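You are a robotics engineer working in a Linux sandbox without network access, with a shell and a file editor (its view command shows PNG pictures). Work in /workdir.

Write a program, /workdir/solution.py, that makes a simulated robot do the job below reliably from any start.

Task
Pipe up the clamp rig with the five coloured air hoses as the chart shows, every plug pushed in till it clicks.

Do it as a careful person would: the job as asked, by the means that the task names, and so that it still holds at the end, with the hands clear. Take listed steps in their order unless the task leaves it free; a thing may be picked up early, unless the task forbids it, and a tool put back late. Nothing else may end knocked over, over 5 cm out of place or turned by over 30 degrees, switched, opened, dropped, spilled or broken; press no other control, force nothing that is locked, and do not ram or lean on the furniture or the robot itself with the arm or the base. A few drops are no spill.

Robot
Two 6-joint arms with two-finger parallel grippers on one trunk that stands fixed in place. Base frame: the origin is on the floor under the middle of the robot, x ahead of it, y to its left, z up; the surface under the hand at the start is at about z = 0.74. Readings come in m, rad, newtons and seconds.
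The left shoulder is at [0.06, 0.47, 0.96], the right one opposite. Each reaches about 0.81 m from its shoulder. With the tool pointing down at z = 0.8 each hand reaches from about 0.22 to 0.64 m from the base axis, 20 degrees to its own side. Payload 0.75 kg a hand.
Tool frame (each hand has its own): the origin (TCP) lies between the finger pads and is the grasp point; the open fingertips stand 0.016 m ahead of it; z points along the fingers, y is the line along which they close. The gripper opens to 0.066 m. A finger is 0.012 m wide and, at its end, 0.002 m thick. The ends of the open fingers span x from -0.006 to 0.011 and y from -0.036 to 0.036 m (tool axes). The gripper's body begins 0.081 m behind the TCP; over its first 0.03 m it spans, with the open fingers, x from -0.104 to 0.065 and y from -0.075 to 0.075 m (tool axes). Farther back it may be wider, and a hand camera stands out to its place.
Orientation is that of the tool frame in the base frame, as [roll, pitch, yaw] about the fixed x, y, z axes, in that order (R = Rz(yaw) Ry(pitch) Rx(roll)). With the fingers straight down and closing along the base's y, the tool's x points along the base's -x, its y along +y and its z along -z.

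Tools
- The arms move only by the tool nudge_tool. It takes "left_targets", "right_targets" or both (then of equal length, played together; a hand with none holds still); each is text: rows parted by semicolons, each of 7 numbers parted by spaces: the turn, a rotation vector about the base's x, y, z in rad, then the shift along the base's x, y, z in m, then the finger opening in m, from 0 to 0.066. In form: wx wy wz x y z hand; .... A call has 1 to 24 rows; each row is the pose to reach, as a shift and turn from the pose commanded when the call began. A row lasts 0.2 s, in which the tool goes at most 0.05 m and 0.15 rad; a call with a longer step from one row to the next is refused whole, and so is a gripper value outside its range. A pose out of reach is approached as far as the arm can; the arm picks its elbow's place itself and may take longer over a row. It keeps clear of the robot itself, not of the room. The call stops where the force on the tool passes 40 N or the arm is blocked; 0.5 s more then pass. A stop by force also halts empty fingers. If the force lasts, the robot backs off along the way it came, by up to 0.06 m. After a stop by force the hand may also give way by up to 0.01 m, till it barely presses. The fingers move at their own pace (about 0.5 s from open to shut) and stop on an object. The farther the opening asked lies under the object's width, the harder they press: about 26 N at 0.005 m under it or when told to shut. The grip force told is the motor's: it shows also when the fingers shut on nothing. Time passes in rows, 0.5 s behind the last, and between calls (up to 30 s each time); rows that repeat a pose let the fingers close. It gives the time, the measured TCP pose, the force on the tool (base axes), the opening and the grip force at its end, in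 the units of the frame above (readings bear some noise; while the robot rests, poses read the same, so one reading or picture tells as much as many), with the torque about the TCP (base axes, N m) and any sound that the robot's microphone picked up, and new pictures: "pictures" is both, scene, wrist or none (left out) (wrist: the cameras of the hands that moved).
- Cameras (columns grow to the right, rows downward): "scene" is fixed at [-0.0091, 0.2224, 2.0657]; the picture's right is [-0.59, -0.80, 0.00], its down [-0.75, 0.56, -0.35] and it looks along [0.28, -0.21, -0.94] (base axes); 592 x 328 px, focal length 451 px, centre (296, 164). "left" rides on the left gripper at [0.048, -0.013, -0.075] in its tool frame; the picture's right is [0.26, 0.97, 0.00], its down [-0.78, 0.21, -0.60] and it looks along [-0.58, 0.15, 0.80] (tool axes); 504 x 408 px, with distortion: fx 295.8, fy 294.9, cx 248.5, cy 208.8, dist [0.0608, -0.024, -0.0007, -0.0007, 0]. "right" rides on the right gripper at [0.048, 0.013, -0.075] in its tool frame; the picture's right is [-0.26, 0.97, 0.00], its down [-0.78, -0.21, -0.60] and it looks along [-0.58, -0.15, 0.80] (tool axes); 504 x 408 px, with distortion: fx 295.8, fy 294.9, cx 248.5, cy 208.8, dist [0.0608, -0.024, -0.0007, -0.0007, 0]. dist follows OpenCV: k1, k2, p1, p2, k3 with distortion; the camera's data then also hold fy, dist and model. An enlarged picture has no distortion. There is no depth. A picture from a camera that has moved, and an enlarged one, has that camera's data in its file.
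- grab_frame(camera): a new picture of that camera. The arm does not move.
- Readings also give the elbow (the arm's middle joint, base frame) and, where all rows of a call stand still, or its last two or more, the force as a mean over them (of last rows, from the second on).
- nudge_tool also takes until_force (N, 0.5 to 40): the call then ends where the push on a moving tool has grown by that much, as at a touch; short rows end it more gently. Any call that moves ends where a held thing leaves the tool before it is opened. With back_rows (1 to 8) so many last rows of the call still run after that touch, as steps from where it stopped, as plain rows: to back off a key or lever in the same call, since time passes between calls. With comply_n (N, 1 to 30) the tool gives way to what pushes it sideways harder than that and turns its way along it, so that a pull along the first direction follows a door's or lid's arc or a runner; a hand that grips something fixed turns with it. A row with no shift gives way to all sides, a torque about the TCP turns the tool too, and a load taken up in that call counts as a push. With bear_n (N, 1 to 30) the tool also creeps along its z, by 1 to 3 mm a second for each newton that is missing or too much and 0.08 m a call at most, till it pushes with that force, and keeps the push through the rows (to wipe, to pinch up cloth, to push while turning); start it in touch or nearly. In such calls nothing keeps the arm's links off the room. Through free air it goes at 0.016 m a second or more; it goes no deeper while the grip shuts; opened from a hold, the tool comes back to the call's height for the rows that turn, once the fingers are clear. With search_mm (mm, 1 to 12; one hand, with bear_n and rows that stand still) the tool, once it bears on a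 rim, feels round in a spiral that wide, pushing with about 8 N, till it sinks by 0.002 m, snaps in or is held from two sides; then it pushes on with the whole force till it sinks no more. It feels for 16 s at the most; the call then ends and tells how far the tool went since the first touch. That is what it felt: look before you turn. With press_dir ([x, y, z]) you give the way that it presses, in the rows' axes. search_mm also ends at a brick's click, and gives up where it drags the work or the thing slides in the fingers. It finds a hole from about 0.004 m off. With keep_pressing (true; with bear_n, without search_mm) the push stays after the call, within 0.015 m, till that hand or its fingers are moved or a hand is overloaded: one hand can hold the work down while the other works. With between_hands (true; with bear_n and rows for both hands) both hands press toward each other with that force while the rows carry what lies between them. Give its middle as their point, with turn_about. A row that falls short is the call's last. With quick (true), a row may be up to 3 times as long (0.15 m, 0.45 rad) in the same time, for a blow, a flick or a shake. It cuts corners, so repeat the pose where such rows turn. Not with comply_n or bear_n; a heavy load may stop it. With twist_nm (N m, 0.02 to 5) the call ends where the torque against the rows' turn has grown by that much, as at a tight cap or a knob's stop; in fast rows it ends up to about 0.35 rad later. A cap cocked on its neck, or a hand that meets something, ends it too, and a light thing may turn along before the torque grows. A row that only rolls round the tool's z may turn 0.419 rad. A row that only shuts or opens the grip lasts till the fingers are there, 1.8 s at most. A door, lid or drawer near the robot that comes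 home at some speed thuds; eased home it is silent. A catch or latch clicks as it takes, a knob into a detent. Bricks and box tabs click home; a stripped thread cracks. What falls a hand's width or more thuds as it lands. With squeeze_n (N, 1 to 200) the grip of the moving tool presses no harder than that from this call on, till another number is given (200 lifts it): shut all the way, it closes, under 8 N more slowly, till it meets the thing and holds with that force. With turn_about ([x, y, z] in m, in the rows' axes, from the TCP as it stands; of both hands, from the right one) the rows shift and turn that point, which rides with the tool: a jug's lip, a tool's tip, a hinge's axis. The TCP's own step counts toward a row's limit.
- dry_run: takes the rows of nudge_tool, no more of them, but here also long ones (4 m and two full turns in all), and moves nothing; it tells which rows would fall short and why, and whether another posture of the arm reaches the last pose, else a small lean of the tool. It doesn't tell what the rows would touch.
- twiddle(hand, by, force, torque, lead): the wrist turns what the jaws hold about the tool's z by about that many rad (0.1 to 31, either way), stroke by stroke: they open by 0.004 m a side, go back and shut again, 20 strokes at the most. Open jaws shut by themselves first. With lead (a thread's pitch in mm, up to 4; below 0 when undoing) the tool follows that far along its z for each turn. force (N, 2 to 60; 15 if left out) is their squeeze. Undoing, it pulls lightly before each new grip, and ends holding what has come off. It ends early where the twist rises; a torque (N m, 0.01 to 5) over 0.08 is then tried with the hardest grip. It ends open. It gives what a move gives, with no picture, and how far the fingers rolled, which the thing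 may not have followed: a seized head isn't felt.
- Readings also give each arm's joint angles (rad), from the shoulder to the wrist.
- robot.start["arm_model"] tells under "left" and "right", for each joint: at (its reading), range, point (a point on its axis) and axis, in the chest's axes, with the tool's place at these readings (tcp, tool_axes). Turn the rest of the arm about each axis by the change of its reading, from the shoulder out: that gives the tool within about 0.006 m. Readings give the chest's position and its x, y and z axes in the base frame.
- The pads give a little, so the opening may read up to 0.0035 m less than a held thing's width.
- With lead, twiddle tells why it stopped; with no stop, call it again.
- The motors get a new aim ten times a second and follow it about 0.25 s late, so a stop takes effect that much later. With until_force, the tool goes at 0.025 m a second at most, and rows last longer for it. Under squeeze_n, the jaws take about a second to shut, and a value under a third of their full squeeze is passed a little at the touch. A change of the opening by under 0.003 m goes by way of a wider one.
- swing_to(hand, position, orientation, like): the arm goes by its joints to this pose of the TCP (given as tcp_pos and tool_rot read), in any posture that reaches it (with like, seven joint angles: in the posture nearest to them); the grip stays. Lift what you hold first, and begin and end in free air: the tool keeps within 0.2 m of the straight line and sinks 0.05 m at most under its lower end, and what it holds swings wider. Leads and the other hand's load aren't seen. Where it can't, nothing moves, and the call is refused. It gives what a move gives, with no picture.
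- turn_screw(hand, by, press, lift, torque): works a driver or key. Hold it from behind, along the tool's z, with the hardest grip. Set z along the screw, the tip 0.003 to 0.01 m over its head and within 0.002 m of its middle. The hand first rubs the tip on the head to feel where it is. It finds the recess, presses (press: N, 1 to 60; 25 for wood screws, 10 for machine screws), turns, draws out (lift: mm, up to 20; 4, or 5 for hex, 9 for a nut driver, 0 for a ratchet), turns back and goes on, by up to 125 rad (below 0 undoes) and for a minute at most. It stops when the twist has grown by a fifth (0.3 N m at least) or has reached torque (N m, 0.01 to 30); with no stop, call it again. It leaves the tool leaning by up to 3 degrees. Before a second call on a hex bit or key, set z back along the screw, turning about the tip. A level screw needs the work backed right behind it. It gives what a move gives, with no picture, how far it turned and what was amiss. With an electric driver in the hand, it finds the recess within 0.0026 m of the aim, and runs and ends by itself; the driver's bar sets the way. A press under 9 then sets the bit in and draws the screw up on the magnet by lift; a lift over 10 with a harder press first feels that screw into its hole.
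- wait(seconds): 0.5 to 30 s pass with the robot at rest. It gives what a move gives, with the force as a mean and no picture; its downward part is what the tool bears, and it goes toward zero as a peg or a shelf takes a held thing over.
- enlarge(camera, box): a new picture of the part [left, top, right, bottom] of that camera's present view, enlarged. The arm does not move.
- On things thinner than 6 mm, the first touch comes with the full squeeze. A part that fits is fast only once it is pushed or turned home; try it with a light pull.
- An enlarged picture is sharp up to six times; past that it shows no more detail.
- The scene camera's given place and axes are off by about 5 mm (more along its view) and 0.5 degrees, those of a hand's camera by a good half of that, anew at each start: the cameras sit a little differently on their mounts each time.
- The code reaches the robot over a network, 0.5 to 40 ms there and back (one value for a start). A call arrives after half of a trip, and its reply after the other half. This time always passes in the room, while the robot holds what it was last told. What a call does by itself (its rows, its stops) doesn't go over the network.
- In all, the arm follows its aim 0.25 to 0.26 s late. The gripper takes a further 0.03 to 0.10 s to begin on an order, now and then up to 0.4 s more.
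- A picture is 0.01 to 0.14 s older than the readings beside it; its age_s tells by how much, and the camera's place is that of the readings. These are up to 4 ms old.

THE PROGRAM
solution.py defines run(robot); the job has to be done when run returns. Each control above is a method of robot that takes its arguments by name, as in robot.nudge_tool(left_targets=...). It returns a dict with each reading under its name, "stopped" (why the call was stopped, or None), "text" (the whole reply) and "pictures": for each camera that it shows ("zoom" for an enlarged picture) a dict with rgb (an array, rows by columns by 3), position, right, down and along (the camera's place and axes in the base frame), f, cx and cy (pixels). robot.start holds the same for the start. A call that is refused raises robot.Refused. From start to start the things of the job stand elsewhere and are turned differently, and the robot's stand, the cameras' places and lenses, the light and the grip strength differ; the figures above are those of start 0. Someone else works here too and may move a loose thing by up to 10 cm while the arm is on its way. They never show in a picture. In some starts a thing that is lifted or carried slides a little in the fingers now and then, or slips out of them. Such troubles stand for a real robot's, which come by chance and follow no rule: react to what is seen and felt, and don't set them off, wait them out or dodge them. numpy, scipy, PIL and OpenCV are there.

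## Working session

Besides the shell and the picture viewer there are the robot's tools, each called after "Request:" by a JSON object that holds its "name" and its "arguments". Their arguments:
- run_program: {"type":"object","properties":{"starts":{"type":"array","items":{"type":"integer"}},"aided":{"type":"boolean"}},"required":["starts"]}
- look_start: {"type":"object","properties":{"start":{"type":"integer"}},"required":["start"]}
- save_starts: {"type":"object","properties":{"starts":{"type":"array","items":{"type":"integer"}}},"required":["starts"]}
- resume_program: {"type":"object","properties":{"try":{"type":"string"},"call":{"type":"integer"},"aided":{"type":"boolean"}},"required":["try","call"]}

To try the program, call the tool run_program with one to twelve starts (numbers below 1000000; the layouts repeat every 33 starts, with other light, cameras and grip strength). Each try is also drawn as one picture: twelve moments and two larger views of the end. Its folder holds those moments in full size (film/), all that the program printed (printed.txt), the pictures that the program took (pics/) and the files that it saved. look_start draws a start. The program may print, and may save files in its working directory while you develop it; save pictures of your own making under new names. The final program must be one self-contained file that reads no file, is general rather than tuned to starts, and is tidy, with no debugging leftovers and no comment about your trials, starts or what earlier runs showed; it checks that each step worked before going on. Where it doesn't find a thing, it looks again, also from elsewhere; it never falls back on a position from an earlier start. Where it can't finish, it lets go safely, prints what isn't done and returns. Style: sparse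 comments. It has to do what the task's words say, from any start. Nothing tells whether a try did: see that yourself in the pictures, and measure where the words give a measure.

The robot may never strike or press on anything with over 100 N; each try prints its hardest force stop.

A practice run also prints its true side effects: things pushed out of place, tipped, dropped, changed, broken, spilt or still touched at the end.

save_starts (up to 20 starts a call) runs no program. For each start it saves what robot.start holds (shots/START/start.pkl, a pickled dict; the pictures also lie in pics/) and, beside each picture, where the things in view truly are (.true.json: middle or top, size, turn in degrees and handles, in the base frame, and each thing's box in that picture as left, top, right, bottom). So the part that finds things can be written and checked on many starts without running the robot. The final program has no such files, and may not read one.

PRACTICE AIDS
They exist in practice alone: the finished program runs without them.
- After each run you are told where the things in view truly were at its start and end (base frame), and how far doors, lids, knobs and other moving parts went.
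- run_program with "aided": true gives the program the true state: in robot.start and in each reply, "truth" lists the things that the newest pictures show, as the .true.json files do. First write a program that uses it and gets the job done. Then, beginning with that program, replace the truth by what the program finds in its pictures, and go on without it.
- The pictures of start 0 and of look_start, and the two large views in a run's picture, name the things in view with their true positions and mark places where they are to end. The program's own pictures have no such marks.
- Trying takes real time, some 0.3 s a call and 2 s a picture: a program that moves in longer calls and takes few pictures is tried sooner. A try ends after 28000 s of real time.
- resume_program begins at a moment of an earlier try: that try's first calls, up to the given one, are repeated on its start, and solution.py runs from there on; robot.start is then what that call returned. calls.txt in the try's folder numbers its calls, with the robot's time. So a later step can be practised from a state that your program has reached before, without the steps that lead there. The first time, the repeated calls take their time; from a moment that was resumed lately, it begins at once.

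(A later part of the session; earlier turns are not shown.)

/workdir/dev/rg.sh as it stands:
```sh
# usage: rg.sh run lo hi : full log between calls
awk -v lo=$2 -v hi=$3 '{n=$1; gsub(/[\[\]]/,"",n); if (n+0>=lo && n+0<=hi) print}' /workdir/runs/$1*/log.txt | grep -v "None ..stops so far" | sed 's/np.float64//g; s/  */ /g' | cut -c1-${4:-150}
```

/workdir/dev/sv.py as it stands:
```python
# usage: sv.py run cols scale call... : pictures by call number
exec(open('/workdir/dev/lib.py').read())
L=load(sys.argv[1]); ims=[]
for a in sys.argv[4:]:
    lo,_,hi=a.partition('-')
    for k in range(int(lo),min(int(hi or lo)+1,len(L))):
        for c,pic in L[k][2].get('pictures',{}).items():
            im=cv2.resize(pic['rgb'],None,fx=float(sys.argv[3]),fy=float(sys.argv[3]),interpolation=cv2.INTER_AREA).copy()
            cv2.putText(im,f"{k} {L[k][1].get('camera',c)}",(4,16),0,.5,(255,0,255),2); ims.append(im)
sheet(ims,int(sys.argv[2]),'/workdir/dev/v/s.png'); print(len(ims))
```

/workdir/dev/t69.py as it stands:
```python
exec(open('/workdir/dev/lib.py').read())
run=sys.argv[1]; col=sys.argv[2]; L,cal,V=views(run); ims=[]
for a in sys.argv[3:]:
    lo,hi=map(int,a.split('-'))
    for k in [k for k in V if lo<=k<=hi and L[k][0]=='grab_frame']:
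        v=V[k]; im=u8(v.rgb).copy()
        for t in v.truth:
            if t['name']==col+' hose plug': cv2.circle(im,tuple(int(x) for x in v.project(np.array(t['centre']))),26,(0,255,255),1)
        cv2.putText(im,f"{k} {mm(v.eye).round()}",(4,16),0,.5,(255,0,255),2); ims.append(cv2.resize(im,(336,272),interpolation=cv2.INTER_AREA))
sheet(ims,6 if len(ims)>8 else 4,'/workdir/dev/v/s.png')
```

View /workdir/dev/v/s.png

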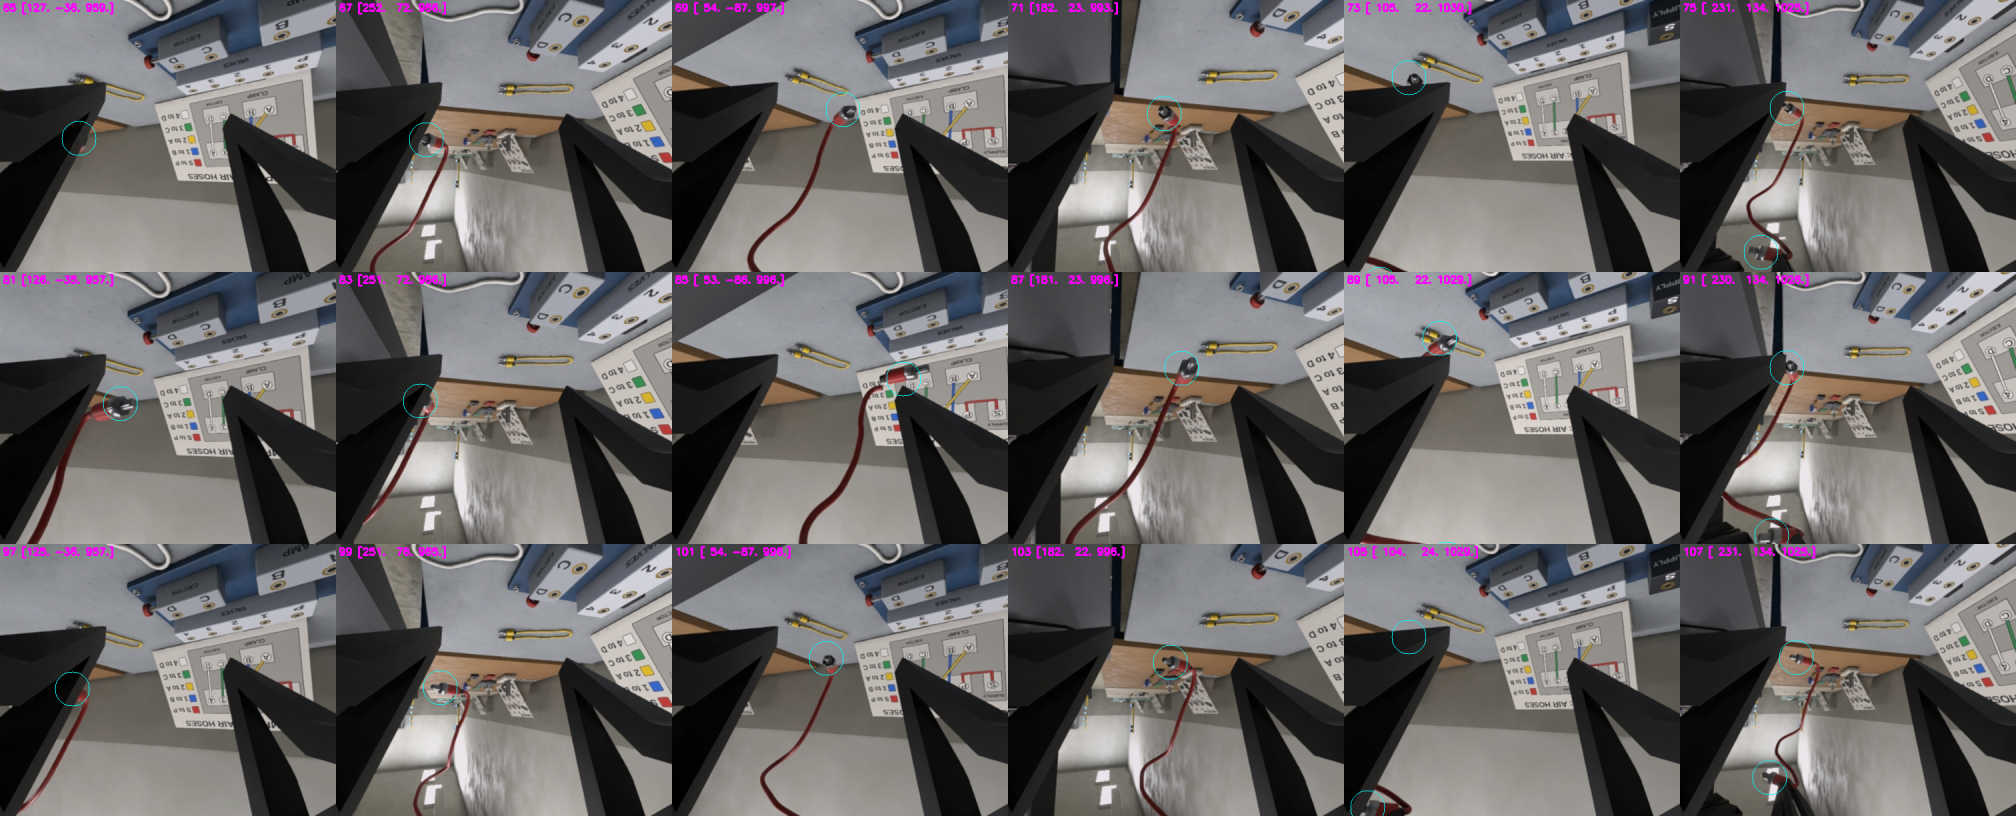

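```bash
cd /workdir && python3 dev/t69.py 027_start29 red 64-92; sh dev/rg.sh 027_start29 55 140 125 | grep -v " tip \[.*F\|tip run\|close_in\|find red 1" | head -24;  sh dev/rg.sh 027_start21 425 690 125 | grep -v " tip \[.*F\|tip run\|close_in\|find white 1\|cost None" | head -75
```

```text
[59] held right tip [29.5 -0.4 32.7] slant 52.5 y -1.0 s=0.77 w=13.3 | [ 392.6 -155.3 776.2] tilt 100 az 150 s=0.77 err [ 0.6
[60] == ('hand_over', ['red', ['S', 'P']]) t 115.4 cpu 25
[63] held right tip [29.6 -0.1 32.6] slant 52.9 y -0.4 s=0.76 w=13.1 | [ 227.7 -152.5 1121.8] tilt 61 az -179 s=0.76 err [-0.
[67] find red 2 | [ 411.1 -124.2 769.9] tilt 64 az -49 s=0.25 err [ 176.1 52.8 -351.1] ttilt 56
[71] find red 2 | [ 376.8 -114.5 792.4] tilt 58 az -32 s=0.16 err [ 142.8 62.5 -329.6] ttilt 56
[71] find red 2 | [ 357.2 -112.5 804.5] tilt 73 az -22 s=0.15 err [ 130.2 39.5 -318.5] ttilt 63
[75] find red 2 | [ 391.6 -111.5 785.6] tilt 56 az -51 s=0.19 err [ 157.6 66.5 -336.4] ttilt 56 | [384.9 -90.5 802.5] tilt 57
[75] find red 2 | [497.6 -76. 982.5] tilt 87 az -53 s=0.18 err [ 263.6 102. -139.5] ttilt 56
[75] PRINT red hose: the hanging red plug wasn't found
[75] == ('recover', "the hanging red plug wasn't found") t 155.3 cpu 44
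[76] == ('hand_over', ['red', ['S', 'P']]) t 165.0 cpu 44
[79] held right tip [29.8 0.2 32.5] slant 53.3 y -0.1 s=0.75 w=13.1 | [ 239.4 -97.3 1124.2] tilt 62 az 150 s=0.75 err [-0.6 -
[91] find red 2 | [ 392.3 -112.6 784.4] tilt 55 az -51 s=0.19 err [ 158.3 7.4 -334.6] ttilt 55 | [480.8 -72.8 984.7] tilt 91 
[91] find red 2 | [509.4 -80.4 981.6] tilt 92 az -54 s=0.19 err [ 269.4 13.6 -141.4] ttilt 64
[91] PRINT red hose: the hanging red plug wasn't found
[91] == ('recover', "the hanging red plug wasn't found") t 204.8 cpu 64
[92] == ('hand_over', ['red', ['S', 'P']]) t 214.6 cpu 64
[95] held right tip [29.9 0.3 32.5] slant 53.3 y -0.1 s=0.79 w=13.1 | [ 238.3 -195.9 1122. ] tilt 62 az -155 s=0.79 err [-0.7
[103] find red 2 | [ 385.9 -115.2 786.1] tilt 57 az -30 s=0.15 err [ 130.9 100.8 -334.9] ttilt 56
[103] find red 2 | [ 383.4 -115. 787.6] tilt 57 az -30 s=0.15 err [ 128.4 101. -333.4] ttilt 56
[107] find red 2 | [ 404.6 -123.5 771.2] tilt 56 az -75 s=0.26 err [ 149.6 93.5 -350.8] ttilt 56 | [386.3 -94.8 798.5] tilt 5
[107] find red 2 | [491.7 -75.4 983.5] tilt 83 az -56 s=0.18 err [ 236.7 141.6 -138.5] ttilt 56 | [ 389.2 -124.2 779.4] tilt 
[107] PRINT red hose: the hanging red plug wasn't found
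[107] == ('recover', "the hanging red plug wasn't found") t 253.8 cpu 82
[425] push -> True C [ -1.1 -0.4 -12.1] [-1.2, 2.2, 12.0] 7
[430] DONE green 676.3 [[0.568, -0.132, 0.8], [0.46, -0.107, 0.8]]
[430] == ('fetch', ['white', ['4', 'D']]) t 676.3 cpu 158
[434] find white 2 | [360.3 91.6 745.1] tilt 86 az 78 s=0.59 err [-6.7 -0.4 -1.9] ttilt 90 | [318.7 99.3 746. ] tilt 88 az 78
[435] take right side [ 0.17 -0.01 0.98] 50.0
[437] refind [318.6 102.2 749.4] tilt 90 az 80 s=0.55 err [-7.4 3.2 2.4] ttilt 90 moved [0. 2.9 3.4]
[439] refind [318.9 101.8 750.3] tilt 89 az 80 s=0.57 err [-7.1 2.8 3.3] ttilt 90 moved [ 0.3 -0.4 0.9]
[445] held right tip [24.1 0.1 31.5] slant 49.4 y 0.2 s=0.79 w=13.3 | [316.7 98.5 771.4] tilt 89 az 80 s=0.79 err [-6.3 2.5 1
[446] reply nudge_tool stopped in row 9 (right hand): the held thing left the tool; the commanded pose is now the measured on
[448] PRINT white hose: a move was stopped: stopped in row 9 (right hand): the held thing left the tool; the commanded pose i
[448] == ('recover', 'a move was stopped: stopped in row 9 (right hand): the held thing left the tool; the commanded pose is 
[448] put_down right 0.1
[452] == ('fetch', ['white', ['4', 'D']]) t 731.7 cpu 180
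[476] find white 2 | [379.9 119. 744.3] tilt 84 az 52 s=0.63 err [-8.1 -0. -2.7] ttilt 90 | [322.8 154.8 745.1] tilt 88 az 62
[476] take left side [0.04 0.05 1. ] 50.0
[478] refind [378.6 118.4 748. ] tilt 90 az 54 s=0.59 err [-9.4 -0.6 1. ] ttilt 90 moved [-1.7 -0.5 3.7]
[480] refind [378.3 118.6 748.4] tilt 88 az 54 s=0.64 err [-9.7 -0.4 1.4] ttilt 90 moved [-0.3 0.2 0.4]
[486] held left tip [26. -0.2 31.6] slant 49.4 y 0.1 s=0.82 w=13.2 | [377.8 118.9 771.9] tilt 89 az 54 s=0.82 err [-10.2 0.9 
[487] == ('hand_over', ['white', ['4', 'D']]) t 812.4 cpu 215
[490] held left tip [25.9 -0. 31.5] slant 49.5 y 0.6 s=0.80 w=13.2 | [ 244.8 103.1 1127.2] tilt 58 az -150 s=0.80 err [-6.2 2
[494] find white 2 | [355.3 121.7 910.6] tilt 19 az -131 s=0.59 err [-5.7 2.7 0.6] ttilt 14
[494] find white 2 | [355.3 121.7 910.6] tilt 19 az -131 s=0.59 err [-5.7 2.7 0.6] ttilt 14 | [377.8 28.5 986.2] tilt 113 az 
[494] hanging [354.6 120.8 910.9] tilt 19 az -131 s=0.59 err [-6.4 1.8 0.9] ttilt 14
[494] cost 0.28
[494] take right side [-0.17 -0.94 0.29] 50.0
[496] refind [354.8 123.4 909.5] tilt 15 az -134 s=0.41 err [-6.2 4.4 -0.5] ttilt 14 moved [ 0.2 2.6 -1.3]
[498] refind [354. 121.4 911.7] tilt 13 az -137 s=0.55 err [-7. 2.4 1.7] ttilt 14 moved [-0.8 -2. 2.2]
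[504] held right tip [26.6 -0.1 27. ] slant 48.2 y -0.6 s=0.78 w=13.5 | [326.4 -28.2 981.1] tilt 12 az -138 s=0.78 err [-7.6 
[504] == ('insert', ['white', ['4', 'D']]) t 860.1 cpu 236
[504] share [('right', '4', (-119.8)), ('left', 'D', (143.2))]
[507] held right tip [26.8 0.1 26.8] slant 48.7 y -0.2 s=0.80 w=13.5 | [ 560.6 -179.4 834.9] tilt 1 az -127 s=0.80 err [-9.4 
[509] socket [-0.4 0.1 0.6]
[517] enter -> True 4 [-0.4 -0.5 -5.1] [1.0, 0.4, 5.2] 8
[523] reply nudge_tool None ['heard: snap']
[524] push -> True 4 [ -1.2 -1.8 -13. ] [-1.1, -1.9, 14.3] 7
[528] == ('pass_on', ['white']) t 892.6 cpu 238
[529] held left tip [25.9 -0.2 31.6] slant 50.4 y -0.0 s=0.76 w=13.2 | [ 428.9 -137.2 861.2] tilt 2 az 153 s=0.76 err [-8.1 1
[529] put_down left 13.2
[529] standing 6 [ 367.6 -126.9 746. ]
[538] == ('fetch', ['white', ['D']]) t 911.1 cpu 242
[542] find white 2 | [ 403.9 -151.5 763.3] tilt 26 az 149 s=0.43 err [-7.1 2.5 0.3] ttilt 28 | [ 402.6 -142.5 743.8] tilt 38 
[542] take right side [-0.89 0.09 0.44] 56.0
[544] refind [ 401.1 -150.6 763.3] tilt 43 az 160 s=0.43 err [-9.9 3.4 0.3] ttilt 28 moved [-2.4 0.8 0.3]
[546] refind [ 393.8 -153.5 758.7] tilt 36 az 168 s=0.63 err [-8.2 3.5 0.7] ttilt 37 moved [-7.3 -2.9 -4.6]
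[548] refind [ 386.9 -151.6 757.9] tilt 43 az 167 s=0.57 err [-9.1 3.4 0.9] ttilt 42 moved [-6.8 2. -0.8]
[550] refind [ 383.2 -150.6 758.8] tilt 53 az 166 s=0.51 err [-9.8 3.4 1.8] ttilt 43 moved [-3.8 1. 0.9]
[556] held right tip [37.3 0.8 25. ] slant 62.6 y 0.8 s=0.73 w=13.2 | [ 376.1 -150.1 783.4] tilt 51 az 167 s=0.73 err [-7.9 2
[557] == ('insert', ['white', ['D']]) t 945.5 cpu 259
[557] share [('right', 'D', (-161.7))]
[560] held right tip [36.7 0.3 26.8] slant 62.8 y 0.3 s=0.73 w=13.1 | [ 455.9 -156.4 839.6] tilt 0 az -74 s=0.73 err [-8.1 2.
[562] held right tip [38.4 0.7 23.6] slant 67.6 y 0.9 s=0.76 w=13.1 | [ 452.4 -163.4 834.6] tilt 5 az -172 s=0.76 err [-9.6 2
[564] held right tip [36.9 0.2 25.9] slant 62.7 y 0.0 s=0.75 w=13.1 | [ 452.6 -156.9 836.1] tilt 5 az 5 s=0.75 err [-8.4 2.1 
[566] socket None
[568] socket None
[570] socket None
[571] PRINT white hose: port D is hidden
[571] == ('recover', 'port D is hidden') t 964.2 cpu 262
[571] == ('insert', ['white', ['D']]) t 964.2 cpu 262
[571] share [('right', 'D', (-116.7))]
[575] held right tip [37.6 0.3 24.7] slant 64.0 y 0.1 s=0.64 w=13.1 | [ 452.8 -161. 835.2] tilt 1 az -124 s=0.64 err [-9.2 1.
[577] socket None
[579] socket None
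[581] socket None
[582] PRINT white hose: port D is hidden
[582] == ('recover', 'port D is hidden') t 983.6 cpu 264
[582] put_down right 13.1
[582] standing 31 [ 604.7 -342.9 746. ]
[588] reply nudge_tool None ['heard: thud']
[588] == ('fetch', ['white', ['D']]) t 1010.8 cpu 273
[612] find white 2 | [ 505.6 -235.5 755.2] tilt 45 az -58 s=0.50 err [-8.4 2.5 -0.8] ttilt 45 | [ 539.3 -159.1 794. ] tilt 96
[612] take right side [ 0.37 -0.59 0.71] 80.0
[614] refind [ 506. -235.8 756.7] tilt 44 az -58 s=0.59 err [-8. 2.2 0.7] ttilt 45 moved [ 0.7 -0.1 0.8]
[616] refind [ 505.8 -235.4 755.7] tilt 43 az -58 s=0.68 err [-8.2 2.6 -0.3] ttilt 45 moved [-0.2 0.4 -1. ]
[623] held right tip [34.2 0.5 13.3] slant 80.3 y 0.4 s=0.72 w=13.3 | [ 504.1 -239.6 780.6] tilt 45 az -58 s=0.72 err [-7.9 0
[623] PRINT white hose: the plug in the right hand has to be laid down better
```

View /workdir/dev/v/s.png

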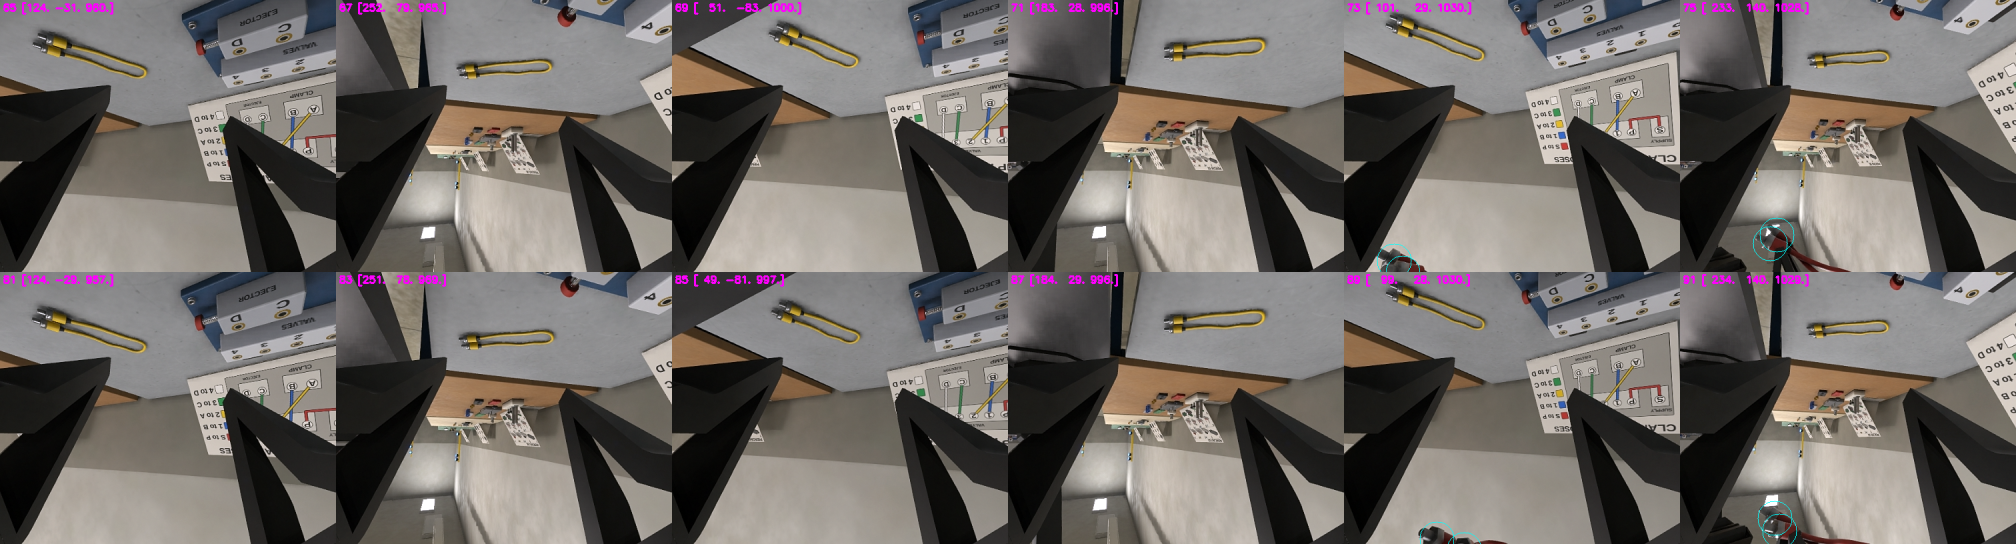

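```bash
cd /workdir && python3 dev/sv.py 027_start21 4 0.7 544-556 564-570 577-581;  sh dev/rg.sh 027_start21 623 760 125 | grep -v " tip \[.*F\|tip run\|close_in\|find white 1\|cost None" | head -36; sh dev/rg.sh 027_start6 465 490 125 | grep -v " tip \[.*F\|tip run\|find white 1\|cost None" | head -14
```

```text
12
[623] held right tip [34.2 0.5 13.3] slant 80.3 y 0.4 s=0.72 w=13.3 | [ 504.1 -239.6 780.6] tilt 45 az -58 s=0.72 err [-7.9 0
[623] PRINT white hose: the plug in the right hand has to be laid down better
[623] == ('recover', 'the plug in the right hand has to be laid down better') t 1090.5 cpu 305
[623] put_down right 13.3
[623] standing 0 []
[628] == ('fetch', ['white', ['D']]) t 1104.6 cpu 309
[652] find white 2 | [ 518.8 -235.8 753.8] tilt 50 az -48 s=0.50 err [-6.2 2.2 -1.2] ttilt 49 | [ 561.2 -178.8 800.7] tilt 6 
[652] take right side [-0.31 -0.82 0.49] 80.0
[655] refind [ 518.1 -235.8 755. ] tilt 49 az -48 s=0.64 err [-6.9 2.2 -0. ] ttilt 49 moved [-0.5 0.2 1.2]
[657] refind [ 518. -235.7 755.2] tilt 48 az -48 s=0.73 err [-7. 2.3 0.2] ttilt 49 moved [-0.1 0.1 0.2]
[664] held right tip [32.9 0.1 18.1] slant 77.4 y -0.1 s=0.76 w=13.3 | [ 516.9 -235.9 780. ] tilt 47 az -46 s=0.76 err [-8.1 
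[664] PRINT white hose: the plug in the right hand has to be laid down better
[664] == ('recover', 'the plug in the right hand has to be laid down better') t 1189.9 cpu 343
[664] put_down right 13.3
[664] standing 0 []
[666] reply nudge_tool stopped in row 12 (right hand): the force on the tool passed its limit at 41 N (the readings are from 
[668] PRINT white hose: a move was stopped: stopped in row 12 (right hand): the force on the tool passed its limit at 41 N (t
[668] == ('recover', 'a move was stopped: stopped in row 12 (right hand): the force on the tool passed its limit at 41 N (the
[668] put_down right 13.3
[668] standing 0 []
[669] reply nudge_tool None ['heard: pop']
[675] PRINT white hose: it has come out of port 4
[683] == ('fetch', ['white', ['4', 'D']]) t 1234.7 cpu 350
[707] find white 2 | [ 375.6 -272.6 751.5] tilt 80 az 93 s=0.61 err [-8.4 2.4 1.5] ttilt 78 | [ 388.6 -330.9 752.5] tilt 108 
[707] take right side [-0.02 0.2 0.98] 50.0
[709] refind [ 375.7 -273. 750.9] tilt 77 az 95 s=0.59 err [-8.3 2. 0.9] ttilt 78 moved [ 0.5 -0.3 -0.4]
[711] refind [ 375.7 -271.6 751. ] tilt 86 az 94 s=0.63 err [-8.3 3.4 1. ] ttilt 78 moved [-0. 1.4 0.1]
[718] held right tip [26.9 0.1 27.7] slant 49.5 y 0.1 s=0.84 w=13.3 | [ 376.2 -273.4 780.1] tilt 76 az 96 s=0.84 err [-7.8 1.
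[719] == ('hand_over', ['white', ['4', 'D']]) t 1316.7 cpu 384
[722] held right tip [27. 0.4 27.5] slant 49.8 y 0.3 s=0.81 w=13.4 | [ 233.4 -146.6 1125.3] tilt 59 az 180 s=0.81 err [-6.6 2
[726] find white 2 | [327.4 -78.7 892.7] tilt 44 az 131 s=0.51 err [-6.6 0.3 0.7] ttilt 46 | [325.2 -77.1 897.4] tilt 35 az 4
[726] find white 2 | [327.4 -78.7 892.7] tilt 44 az 131 s=0.51 err [-6.6 0.3 0.7] ttilt 46 | [325.2 -77.1 897.4] tilt 35 az 4
[726] hanging [327.7 -78.6 892.8] tilt 44 az 130 s=0.51 err [-6.3 0.4 0.8] ttilt 46
[726] better_hang cost inf (array([1.09, 0.28, 0.93, 0.02, 1.76, 2.64]), array([ 330. , -150. , 892.8]))
[730] held right tip [26. -0.2 28.4] slant 47.3 y -0.7 s=0.78 w=13.4 | [ 261.2 -54.5 1124. ] tilt 56 az 91 s=0.78 err [-5.8 1
[735] find white 2 | [ 331.5 -148.3 891. ] tilt 46 az 41 s=0.56 err [-6.5 0.7 1. ] ttilt 46
[467] == ('fetch', ['white', ['D']]) t 837.7 cpu 218
[471] find white 2 | [ 306. -143.1 757.4] tilt 34 az 146 s=0.51 err [ 2. 0.9 -0.6] ttilt 35 | [ 353.9 -182.8 783.1] tilt 55 a
[471] take right side [-0.74 -0.64 0.2 ] 50.0
[473] refind [ 306. -142.6 756.8] tilt 36 az 150 s=0.41 err [ 2. 1.4 -1.2] ttilt 35 moved [ 0.4 0.9 -1.5]
[475] refind [ 305. -143.2 757.3] tilt 37 az 154 s=0.54 err [ 1. 0.8 -0.7] ttilt 35 moved [-1. -0.7 0.5]
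[479] reply nudge_tool stopped in row 1 (right hand): the force on the tool passed its limit at 40 N (the readings are from a
[481] PRINT white hose: a move was stopped: stopped in row 1 (right hand): the force on the tool passed its limit at 40 N (th
[481] == ('recover', 'a move was stopped: stopped in row 1 (right hand): the force on the tool passed its limit at 40 N (the 
[485] == ('fetch', ['white', ['D']]) t 878.3 cpu 234
```

View /workdir/dev/v/s.png

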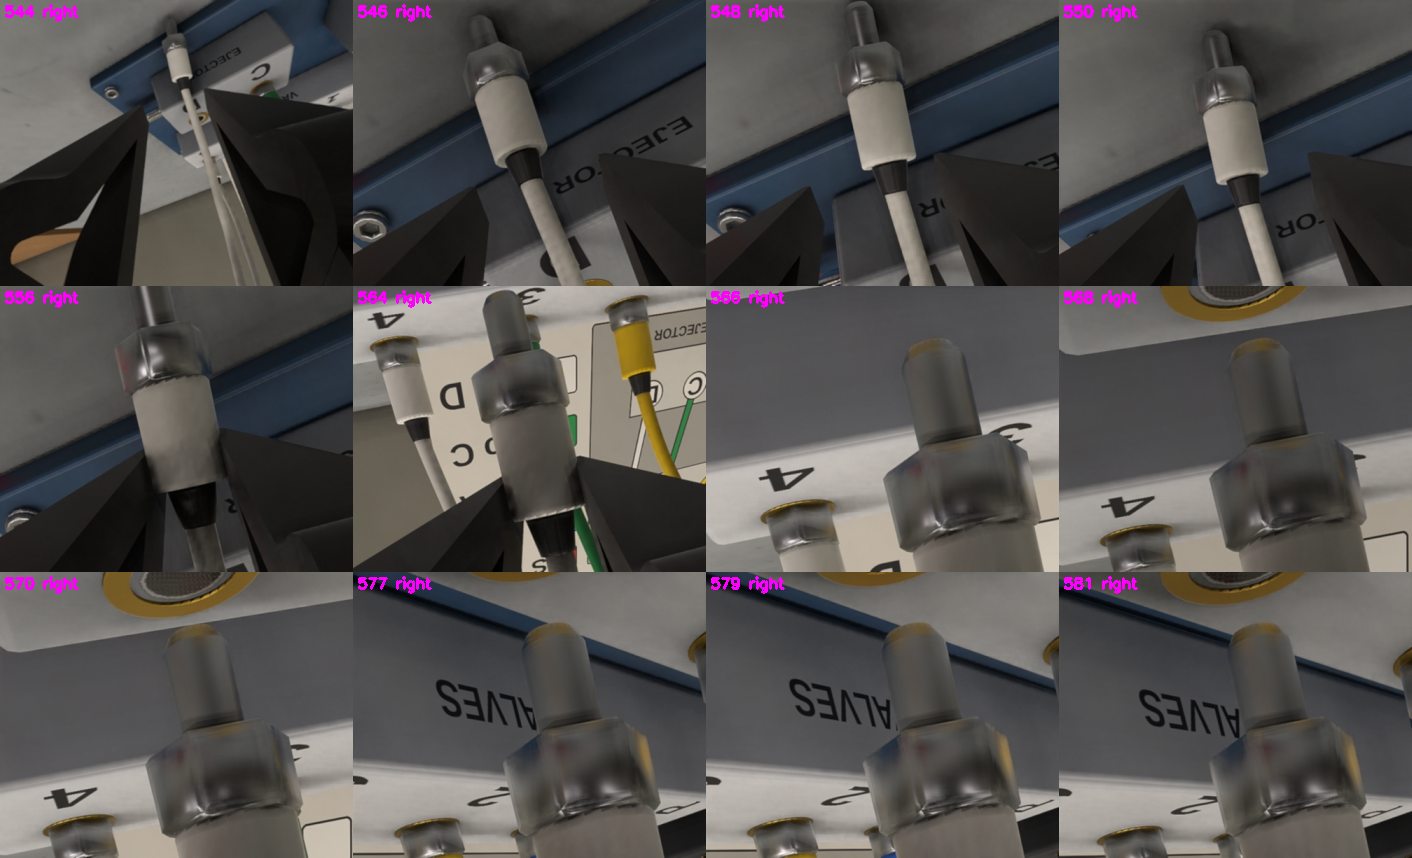

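```bash
cd /workdir; wc -l src/*.py; cat src/a_geom.py src/b_calib.py
```

```text
  115 src/a_geom.py
  279 src/b_calib.py
  248 src/c_motion.py
  308 src/d_plugs.py
  283 src/e_plan.py
  129 src/f_survey.py
  573 src/g_job.py
 1935 total
"""Pipes up the clamp rig: five air hoses, ten push-in plugs."""
import contextlib
import copy
import itertools

import cv2
import numpy as np
from scipy.optimize import least_squares, nnls
from scipy.spatial.distance import cdist
from scipy.spatial.transform import Rotation

# ---------------------------------------------------------------- geometry

HANDS = ("left", "right")
UP = np.array([0.0, 0.0, 1.0])
TABLE = 0.74
PORT_Z = TABLE + 0.052

# Sockets in the rig's own frame: origin at port 2, x away from the robot.
PORTS = {name: np.array(mm) / 1000.0 for name, mm in {
    "S": (0, 180, 10), "P": (0, 96, 0), "1": (0, 48, 0), "2": (0, 0, 0), "3": (0, -48, 0), "4": (0, -96, 0),
    "A": (-108, 122, 0), "B": (-108, 68, 0), "C": (-108, -23, 0), "D": (-108, -77, 0)}.items()}
SOCKETS = np.array(list(PORTS.values()))


def unit(v):
    v = np.asarray(v, float)
    return v / (np.linalg.norm(v, axis=-1, keepdims=True) + 1e-12)


def norm(v):
    return float(np.linalg.norm(v))


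def turn(vector):
    return cv2.Rodrigues(np.asarray(vector, float))[0]


def turn_of(R):
    return Rotation.from_matrix(R).as_rotvec()


def rot_z(a):
    c, s = np.cos(a), np.sin(a)
    return np.array([[c, -s, 0], [s, c, 0], [0, 0, 1.0]])


def rot_y(a):
    c, s = np.cos(a), np.sin(a)
    return np.array([[c, 0, s], [0, 1.0, 0], [-s, 0, c]])


def heading(a):
    return np.array([np.cos(a), np.sin(a), 0.0])


def angle_between(a, b):
    return float(np.arccos(np.clip(unit(a) @ unit(b), -1, 1)))


def frame(z, x_hint):
    z = unit(z)
    x = unit(x_hint - z * (z @ x_hint))
    return np.column_stack([x, np.cross(z, x), z])


# ---------------------------------------------------------------- arm model

MIRROR = {"left": -1, "right": 1}
UPPER_ARM, FOREARM, HAND, KNEE = 0.30594, 0.3, 0.1997, 0.1974
Q_LOW = np.array([-3.054, -1.815, 0.035, -3.054, -1.832, -3.054])
Q_HIGH = np.array([3.054, 1.2217, 3.106, 3.054, 2.199, 3.054])


def shoulder(hand):
    return np.array([0.06, -0.47 * MIRROR[hand], 0.96])


def chain(hand, q):
    """Elbow, wrist, tool point and tool axes at these joint angles."""
    s = MIRROR[hand]
    base = rot_z(s * q[0])
    elbow = shoulder(hand) + UPPER_ARM * (base @ rot_y(q[1] + KNEE))[:, 2]
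    fore = base @ rot_y(q[1] + q[2])
    wrist = elbow + FOREARM * fore[:, 2]
    R = fore @ rot_z(s * q[3]) @ rot_y(q[4]) @ rot_z(s * q[5])
    return elbow, wrist, wrist + HAND * R[:, 2], R


def fk(hand, q):
    return chain(hand, q)[2:]


def ik(hand, p, R, margin=0.06, slack=0.008):
    """Joint angles for a tool pose, elbow up and wrist unflipped; None if out of range."""
    s = MIRROR[hand]
    w = p - HAND * R[:, 2] - shoulder(hand)
    r = np.hypot(w[0], w[1])
    d = np.hypot(r, w[2])
    if not 0.1 < d < UPPER_ARM + FOREARM - slack:
        return None
    azimuth = np.arctan2(w[1], w[0])
    t1 = np.arctan2(r, w[2]) - np.arccos(min(1.0, (d * d + UPPER_ARM ** 2 - FOREARM ** 2) / (2 * d * UPPER_ARM)))
    t2 = np.arctan2(r - UPPER_ARM * np.sin(t1), w[2] - UPPER_ARM * np.cos(t1))
    M = (rot_z(azimuth) @ rot_y(t2)).T @ R
    q = np.array([s * azimuth, t1 - KNEE, t2 - t1 + KNEE, s * np.arctan2(M[1, 2], M[0, 2]),
                  np.arccos(np.clip(M[2, 2], -1, 1)), s * np.arctan2(M[2, 1], -M[2, 0])])
    return q if np.all(q > Q_LOW + margin) and np.all(q < Q_HIGH - margin) else None


def jacobian(hand, q):
    p, R = fk(hand, q)
    moved = [fk(hand, q + 1e-5 * e) for e in np.eye(6)]
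    return np.array([np.r_[p1 - p, (R1 @ R.T)[[2, 0, 1], [1, 2, 0]]] for p1, R1 in moved]).T / 1e-5


# ---------------------------------------------------------------- pictures and calibration

class Calibration:
    """The rig's place, and for each arm: joint offsets, camera shift and turn, fingertip shift."""

    SPREAD = np.r_[np.radians([1.0, 1.0, 1.0, 3.0, 2.0, 1.5]), [0.004] * 3, [0.005] * 3, [0.0007] * 3]

    def __init__(self):
        self.rig = None
        self.error = {hand: np.zeros(15) for hand in HANDS}
        self.mount = {}
        self.marks = []

    def to_world(self, points, rig=None):
        x, y, yaw = self.rig if rig is None else rig
        return np.asarray(points) @ rot_z(yaw).T + [x, y, PORT_Z]

    def port(self, name):
        return self.to_world(PORTS[name])

    def fit(self):
        def residuals(x):
            errors = dict(zip(HANDS, x[3:].reshape(2, 15)))
            out = [errors[hand] / self.SPREAD for hand in HANDS]
            for view, points, pixels, sigma, on_hand in self.marks:
                e = errors[view.hand]
                if on_hand:
                    seen = view.project(view.tool_to_world(points, e), e)
                else:
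                    seen = view.project(self.to_world(points, x[:3]), e)
                out.append((seen - pixels).ravel() / sigma)
            return np.concatenate(out)

        x = np.r_[self.rig, self.error["left"], self.error["right"]]
        x = least_squares(residuals, x, loss="soft_l1", f_scale=2.0, x_scale=0.01, max_nfev=12).x
        self.rig = x[:3]
        self.error = dict(zip(HANDS, x[3:].reshape(2, 15)))


class View:
    """One picture of a hand camera, with the means to go between it and the room."""

    def __init__(self, cal, hand, pic, q, opening, gain=1.0):
        self.cal, self.hand, self.q, self.opening = cal, hand, q, opening
        self.rgb = pic["rgb"].astype(np.float32) * gain
        self.size = np.array(self.rgb.shape[1::-1])
        self.f = np.array([pic["f"], pic.get("fy", pic["f"])])
        self.centre = np.array([pic["cx"], pic["cy"]])
        self.dist = np.array(pic.get("dist", np.zeros(5)), float)
        u, _, vt = np.linalg.svd(np.column_stack([pic["right"], pic["down"], pic["along"]]))
        p, R = fk(hand, q)
        self.mount = cal.mount.setdefault(hand, (R.T @ (pic["position"] - p), R.T @ u @ vt))
        R = u @ vt @ self.mount[1].T
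        exact = ik(hand, pic["position"] - R @ self.mount[0], R, -0.1, 0.0)
        if exact is not None and abs(q[4]) > 0.05 and norm(exact - q) < 0.1:
            self.q = exact
        self.key = self.tones = None

    def pose(self, error=None):
        """Camera place and axes, then tool place and axes, as they truly are."""
        e = self.cal.error[self.hand] if error is None else error
        if e.tobytes() != self.key:
            p, R = fk(self.hand, self.q + e[:6])
            self.key = e.tobytes()
            self._pose = p + R @ (self.mount[0] + e[6:9]), R @ turn(e[9:12]) @ self.mount[1], p + R @ e[12:], R
        return self._pose

    @property
    def eye(self):
        return self.pose()[0]

    def tool_to_world(self, points, error=None):
        _, _, p, R = self.pose(error)
        return np.asarray(points) @ R.T + p

    def depth(self, points):
        eye, C = self.pose()[:2]
        return (points - eye) @ C[:, 2]

    def project(self, points, error=None):
        eye, C = self.pose(error)[:2]
        X = (points - eye) @ C
        xy = np.clip(X[..., :2] / np.maximum(X[..., 2:], 1e-4), -1.5, 1.5)
        k1, k2, p1, p2, k3 = self.dist
        x, y = xy[..., 0], xy[..., 1]
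        r2 = x * x + y * y
        g = 1 + r2 * (k1 + r2 * (k2 + r2 * k3))
        xy = np.stack([x * g + 2 * p1 * x * y + p2 * (r2 + 2 * x * x), y * g + p1 * (r2 + 2 * y * y) + 2 * p2 * x * y], -1)
        return np.where(X[..., 2:] > 1e-3, xy * self.f + self.centre - PIXEL_SHIFT, -1e4)

    def rays(self, pixels):
        K = np.array([[self.f[0], 0, self.centre[0]], [0, self.f[1], self.centre[1]], [0, 0, 1]])
        xy = cv2.undistortPoints(np.asarray(pixels, float).reshape(-1, 1, 2) + PIXEL_SHIFT, K, self.dist)[:, 0]
        return unit(np.c_[xy, np.ones(len(xy))] @ self.pose()[1].T)

    def on_level(self, pixels, z):
        d = self.rays(pixels)
        return self.eye + d * ((z - self.eye[2]) / np.minimum(d[:, 2], -1e-3))[:, None]

    def inside(self, pixels, border=2):
        return np.all((pixels >= border) & (pixels <= self.size - 1 - border), axis=-1)

    def sample(self, points, image=None):
        return sample(self.rgb if image is None else image, self.project(points))


PIXEL_SHIFT = 0.5
RING, RING_HEIGHT = (0.0062, 0.009), 0.0002


def sample(image, pixels):
    flat = pixels.reshape(-1, 2).astype(np.float32)
    count = len(flat)
    flat = np.pad(flat, ((0, -count % 1024), (0, 0))).reshape(-1, 1024, 2)
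    out = cv2.remap(image, flat, None, cv2.INTER_LINEAR, borderMode=cv2.BORDER_REPLICATE)
    return out.reshape(-1, *image.shape[2:])[:count].reshape(pixels.shape[:-1] + image.shape[2:])


def yellowness(rgb):
    return ((rgb[..., 0] + rgb[..., 1]) / 2 - rgb[..., 2]) / (rgb.mean(-1) + 30)


def brass_rings(view):
    """Pixel centres of the closed brass rings in a picture."""
    y = yellowness(cv2.GaussianBlur(view.rgb, (0, 0), 0.6))
    y -= np.median(y)
    found = []
    for level in (0.16, 0.11, 0.23):
        mask = (y > level).astype(np.uint8)
        count, labels, stats, _ = cv2.connectedComponentsWithStats(mask)
        for i in range(1, count):
            x0, y0, w, h, area = stats[i]
            if area < 15 or max(w, h) > 70:
                continue
            hull = cv2.convexHull(np.argwhere(labels[y0:y0 + h, x0:x0 + w] == i)[:, ::-1].astype(np.float32))
            if len(hull) < 6:
                continue
            (u, v), (a, b), _ = cv2.fitEllipse(hull)
            disc = np.pi * a * b / 4
            c = np.array([u + x0, v + y0])
            if abs(cv2.contourArea(hull) / (disc + 1e-6) - 0.96) > 0.08 or not 0.4 * disc < area < 1.05 * disc:
                continue
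            if view.inside(c) and not mask[round(c[1]), round(c[0])] and all(norm(c - o) > 4 for o in found):
                found.append(c)
    return np.array(found).reshape(-1, 2)


def match_rig(view):
    """Which ring is which socket, by the pattern alone: (rig pose, socket numbers, pixels) or None."""
    pixels = brass_rings(view)
    if len(pixels) < 6:
        return None
    seen = view.on_level(pixels, PORT_Z)[:, :2] @ [1, 1j]
    model = SOCKETS[:, :2] @ [1, 1j]
    best = []
    for (a, b), (i, j) in itertools.product(itertools.combinations(range(len(seen)), 2), itertools.permutations(range(10), 2)):
        k = (seen[b] - seen[a]) / (model[j] - model[i])
        if abs(model[j] - model[i]) < 0.09 or abs(abs(k) - 1) > 0.15 or abs(np.angle(k)) > 0.8:
            continue
        gaps = np.abs(seen[:, None] - (seen[a] + k * (model - model[i])))
        best.append((np.exp(-(gaps.min(0) / 0.012) ** 2).sum(), k, seen[a] - k * model[i], gaps))
    if not best:
        return None
    _, k, origin, gaps = max(best, key=lambda b: b[0])
    ids = np.flatnonzero(gaps.min(0) < 0.016)
    if len(ids) < 6 or np.sum(ids >= 6) < 2:
        return None
    return np.array([origin.real, origin.imag, np.angle(k)]), ids, pixels[gaps.argmin(0)[ids]]


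def find_socket(view, centre, reach=0.005, overhang=0.0):
    """Pixel of the socket expected near this point, by template in the block's top plane; or None."""
    step = 0.0004
    n, m = 30, int(reach / step) + 1
    ticks = np.arange(-n - m, n + m + 1) * step
    away = unit((centre - view.eye) * [1, 1, 0] + [1e-6, 0, 0])
    grid = centre + ticks[:, None, None] * away + ticks[None, :, None] * np.cross(UP, away)
    if not view.inside(view.project(grid[m:-m:n, m:-m:n]), -3 - overhang * view.f[0] / view.depth(centre)).all():
        return None
    patch = view.sample(grid)
    r = np.hypot(*np.meshgrid(ticks[m:-m], ticks[m:-m]))
    blur = 0.9 * view.depth(centre) / view.f[0] / step
    slant = max(0.2, -unit(centre - view.eye)[2])
    scores = []
    for image, shape in ((yellowness(patch), (r > RING[0] - 0.0003) & (r < RING[1])), (-patch.mean(2), r < 0.0041)):
        template = cv2.GaussianBlur(shape.astype(np.float32), (0, 0), sigmaX=blur, sigmaY=blur / slant)
        crop = slice(None) if len(scores) == 0 else slice(n - 14, -(n - 14))
        scores.append(cv2.matchTemplate(np.ascontiguousarray(image[crop, crop]), template[crop, crop], cv2.TM_CCOEFF_NORMED))
    score = scores[0] + 0.4 * np.maximum(scores[1], 0)
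    i, j = np.unravel_index(score.argmax(), score.shape)
    if scores[0][i, j] < 0.68 or min(i, j) == 0 or max(i, j) == 2 * m:
        return None
    di, dj = peak_offset(score[i - 1:i + 2, j]), peak_offset(score[i, j - 1:j + 2])
    return view.project(centre + step * ((i + di - m) * away + (j + dj - m) * np.cross(UP, away)))


def gauge_socket(view, guess):
    """A near socket's place from the two edges of its brass ring, whose size tells the distance; or None."""
    pixel = find_socket(view, guess, 0.008, 0.008)
    if pixel is None:
        return None
    ray = view.rays([pixel])[0]
    centre = view.eye + ray * ((guess - view.eye) @ ray)
    ways = np.array([heading(a) for a in np.linspace(0, 2 * np.pi, 48, endpoint=False)])
    brass = yellowness(cv2.GaussianBlur(view.rgb, (0, 0), 1.0))
    offsets = np.arange(-14, 15) * 0.0001
    for _ in range(3):
        rims, pixels, normals = [], [], []
        for radius, sign in zip(RING, (1, -1)):
            rim = radius * ways + RING_HEIGHT * (sign * ways @ ray < 0)[:, None] * UP
            profile = view.sample(centre + rim + offsets[:, None, None] * ways, brass)
            slope = sign * (profile[4:] - profile[:-4])
            for j, i in enumerate(slope.argmax(0)):
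                if 0 < i < len(slope) - 1 and slope[i, j] > 0.3 * np.median(slope.max(0)):
                    edge = centre + rim[j] + (offsets[i + 2] + 0.0001 * peak_offset(slope[i - 1:i + 2, j])) * ways[j]
                    at, on = view.project(np.array([edge, edge + 0.0001 * np.cross(UP, ways[j])]))
                    rims.append(rim[j])
                    pixels.append(at)
                    normals.append(unit(on - at)[::-1] * [1, -1] * (0.3 + 0.7 * norm(np.cross(ways[j], unit(ray * [1, 1, 0])))))
        if len(rims) < 40:
            return None
        scale = 0.2 + 0.00004 * view.f[0] / view.depth(centre)
        fit = least_squares(lambda c: ((view.project(c + np.array(rims)) - pixels) * normals).sum(1) / scale, centre,
                            loss="cauchy", x_scale=0.001)
        centre = fit.x
    return centre if np.median(np.abs(fit.fun)) < 1.5 and norm(centre - guess) < 0.012 else None


def is_open(view, centre):
    """Whether the picture shows this socket's whole brass ring round a dark mouth."""
    pixel = find_socket(view, centre, 0.008)
    if pixel is None:
        return False
    circle = np.array([heading(a) for a in np.arange(12) * np.pi / 6])
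    mouth, ring = (view.sample(view.on_level([pixel], centre[2]) + r * circle) for r in (0.002, np.mean(RING)))
    level = ring.max(1)
    return np.median(mouth) < 0.5 * np.median(level) and level.min() > 0.7 * level.max() and yellowness(ring).min() > 0.07


def peak_offset(three):
    a, b, c = three
    return float(np.clip(0.5 * (a - c) / min(a - 2 * b + c, -1e-9), -0.5, 0.5))


def note_sockets(view, reach=0.005):
    """Adds the sockets that show in this picture to the calibration; returns how many."""
    found = [(s, find_socket(view, view.cal.to_world(s), reach)) for s in SOCKETS]
    found = [(s, pixel) for s, pixel in found if pixel is not None]
    if found:
        view.cal.marks.append((view, np.array([s for s, _ in found]), np.array([p for _, p in found]), 0.7, False))
    return len(found)


# Outline of a fingertip as its camera sees it: tool x, y beyond the pad, tool z.
FINGERTIP = np.array([[13.6, 11.3, -10], [7.9, 0.25, 16], [-2.1, 0.1, 16], [-11.3, 2.6, -10]]) / 1000


def note_fingertips(views):
    """Adds the fingertips, seen in several pictures with the same opening, to the calibration."""
    view = views[0]
    grey = np.log(np.percentile([v.rgb.mean(2) for v in views], 70, axis=0).astype(np.float32) + 10)
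    grey = cv2.GaussianBlur(grey, (0, 0), 1.2)
    slope = np.dstack([cv2.Sobel(grey, -1, 1, 0), cv2.Sobel(grey, -1, 0, 1)])
    for side in (1, -1):
        corners = (FINGERTIP + [0, view.opening / 2, 0]) * [1, side, 1]
        u = view.project(view.tool_to_world(corners))
        steps = np.linspace(0.05, 0.45, 10)[:, None]
        edges = [(u[1] + steps * (u[0] - u[1]), u[1] - u[0]), (u[1] + (0.1 + 1.6 * steps) * (u[2] - u[1]), u[2] - u[1]),
                 (u[2] + steps * (u[3] - u[2]), u[3] - u[2])]
        shift = np.zeros(2)
        for span, step in ((36, 1.5), (1.5, 0.25)):
            shifts = shift + np.array(list(itertools.product(np.arange(-span, span + 0.01, step), repeat=2)))
            scores = [np.maximum(sample(slope, shifts[:, None] + at) @ (side * unit([-d[1], d[0]])), 0).mean(1) for at, d in edges]
            total = np.prod(scores, axis=0)
            shift = shifts[total.argmax()]
        if total.max() > 0.1:
            view.cal.marks.append((view, corners[1:3], u[1:3] + shift, 0.5, True))
```

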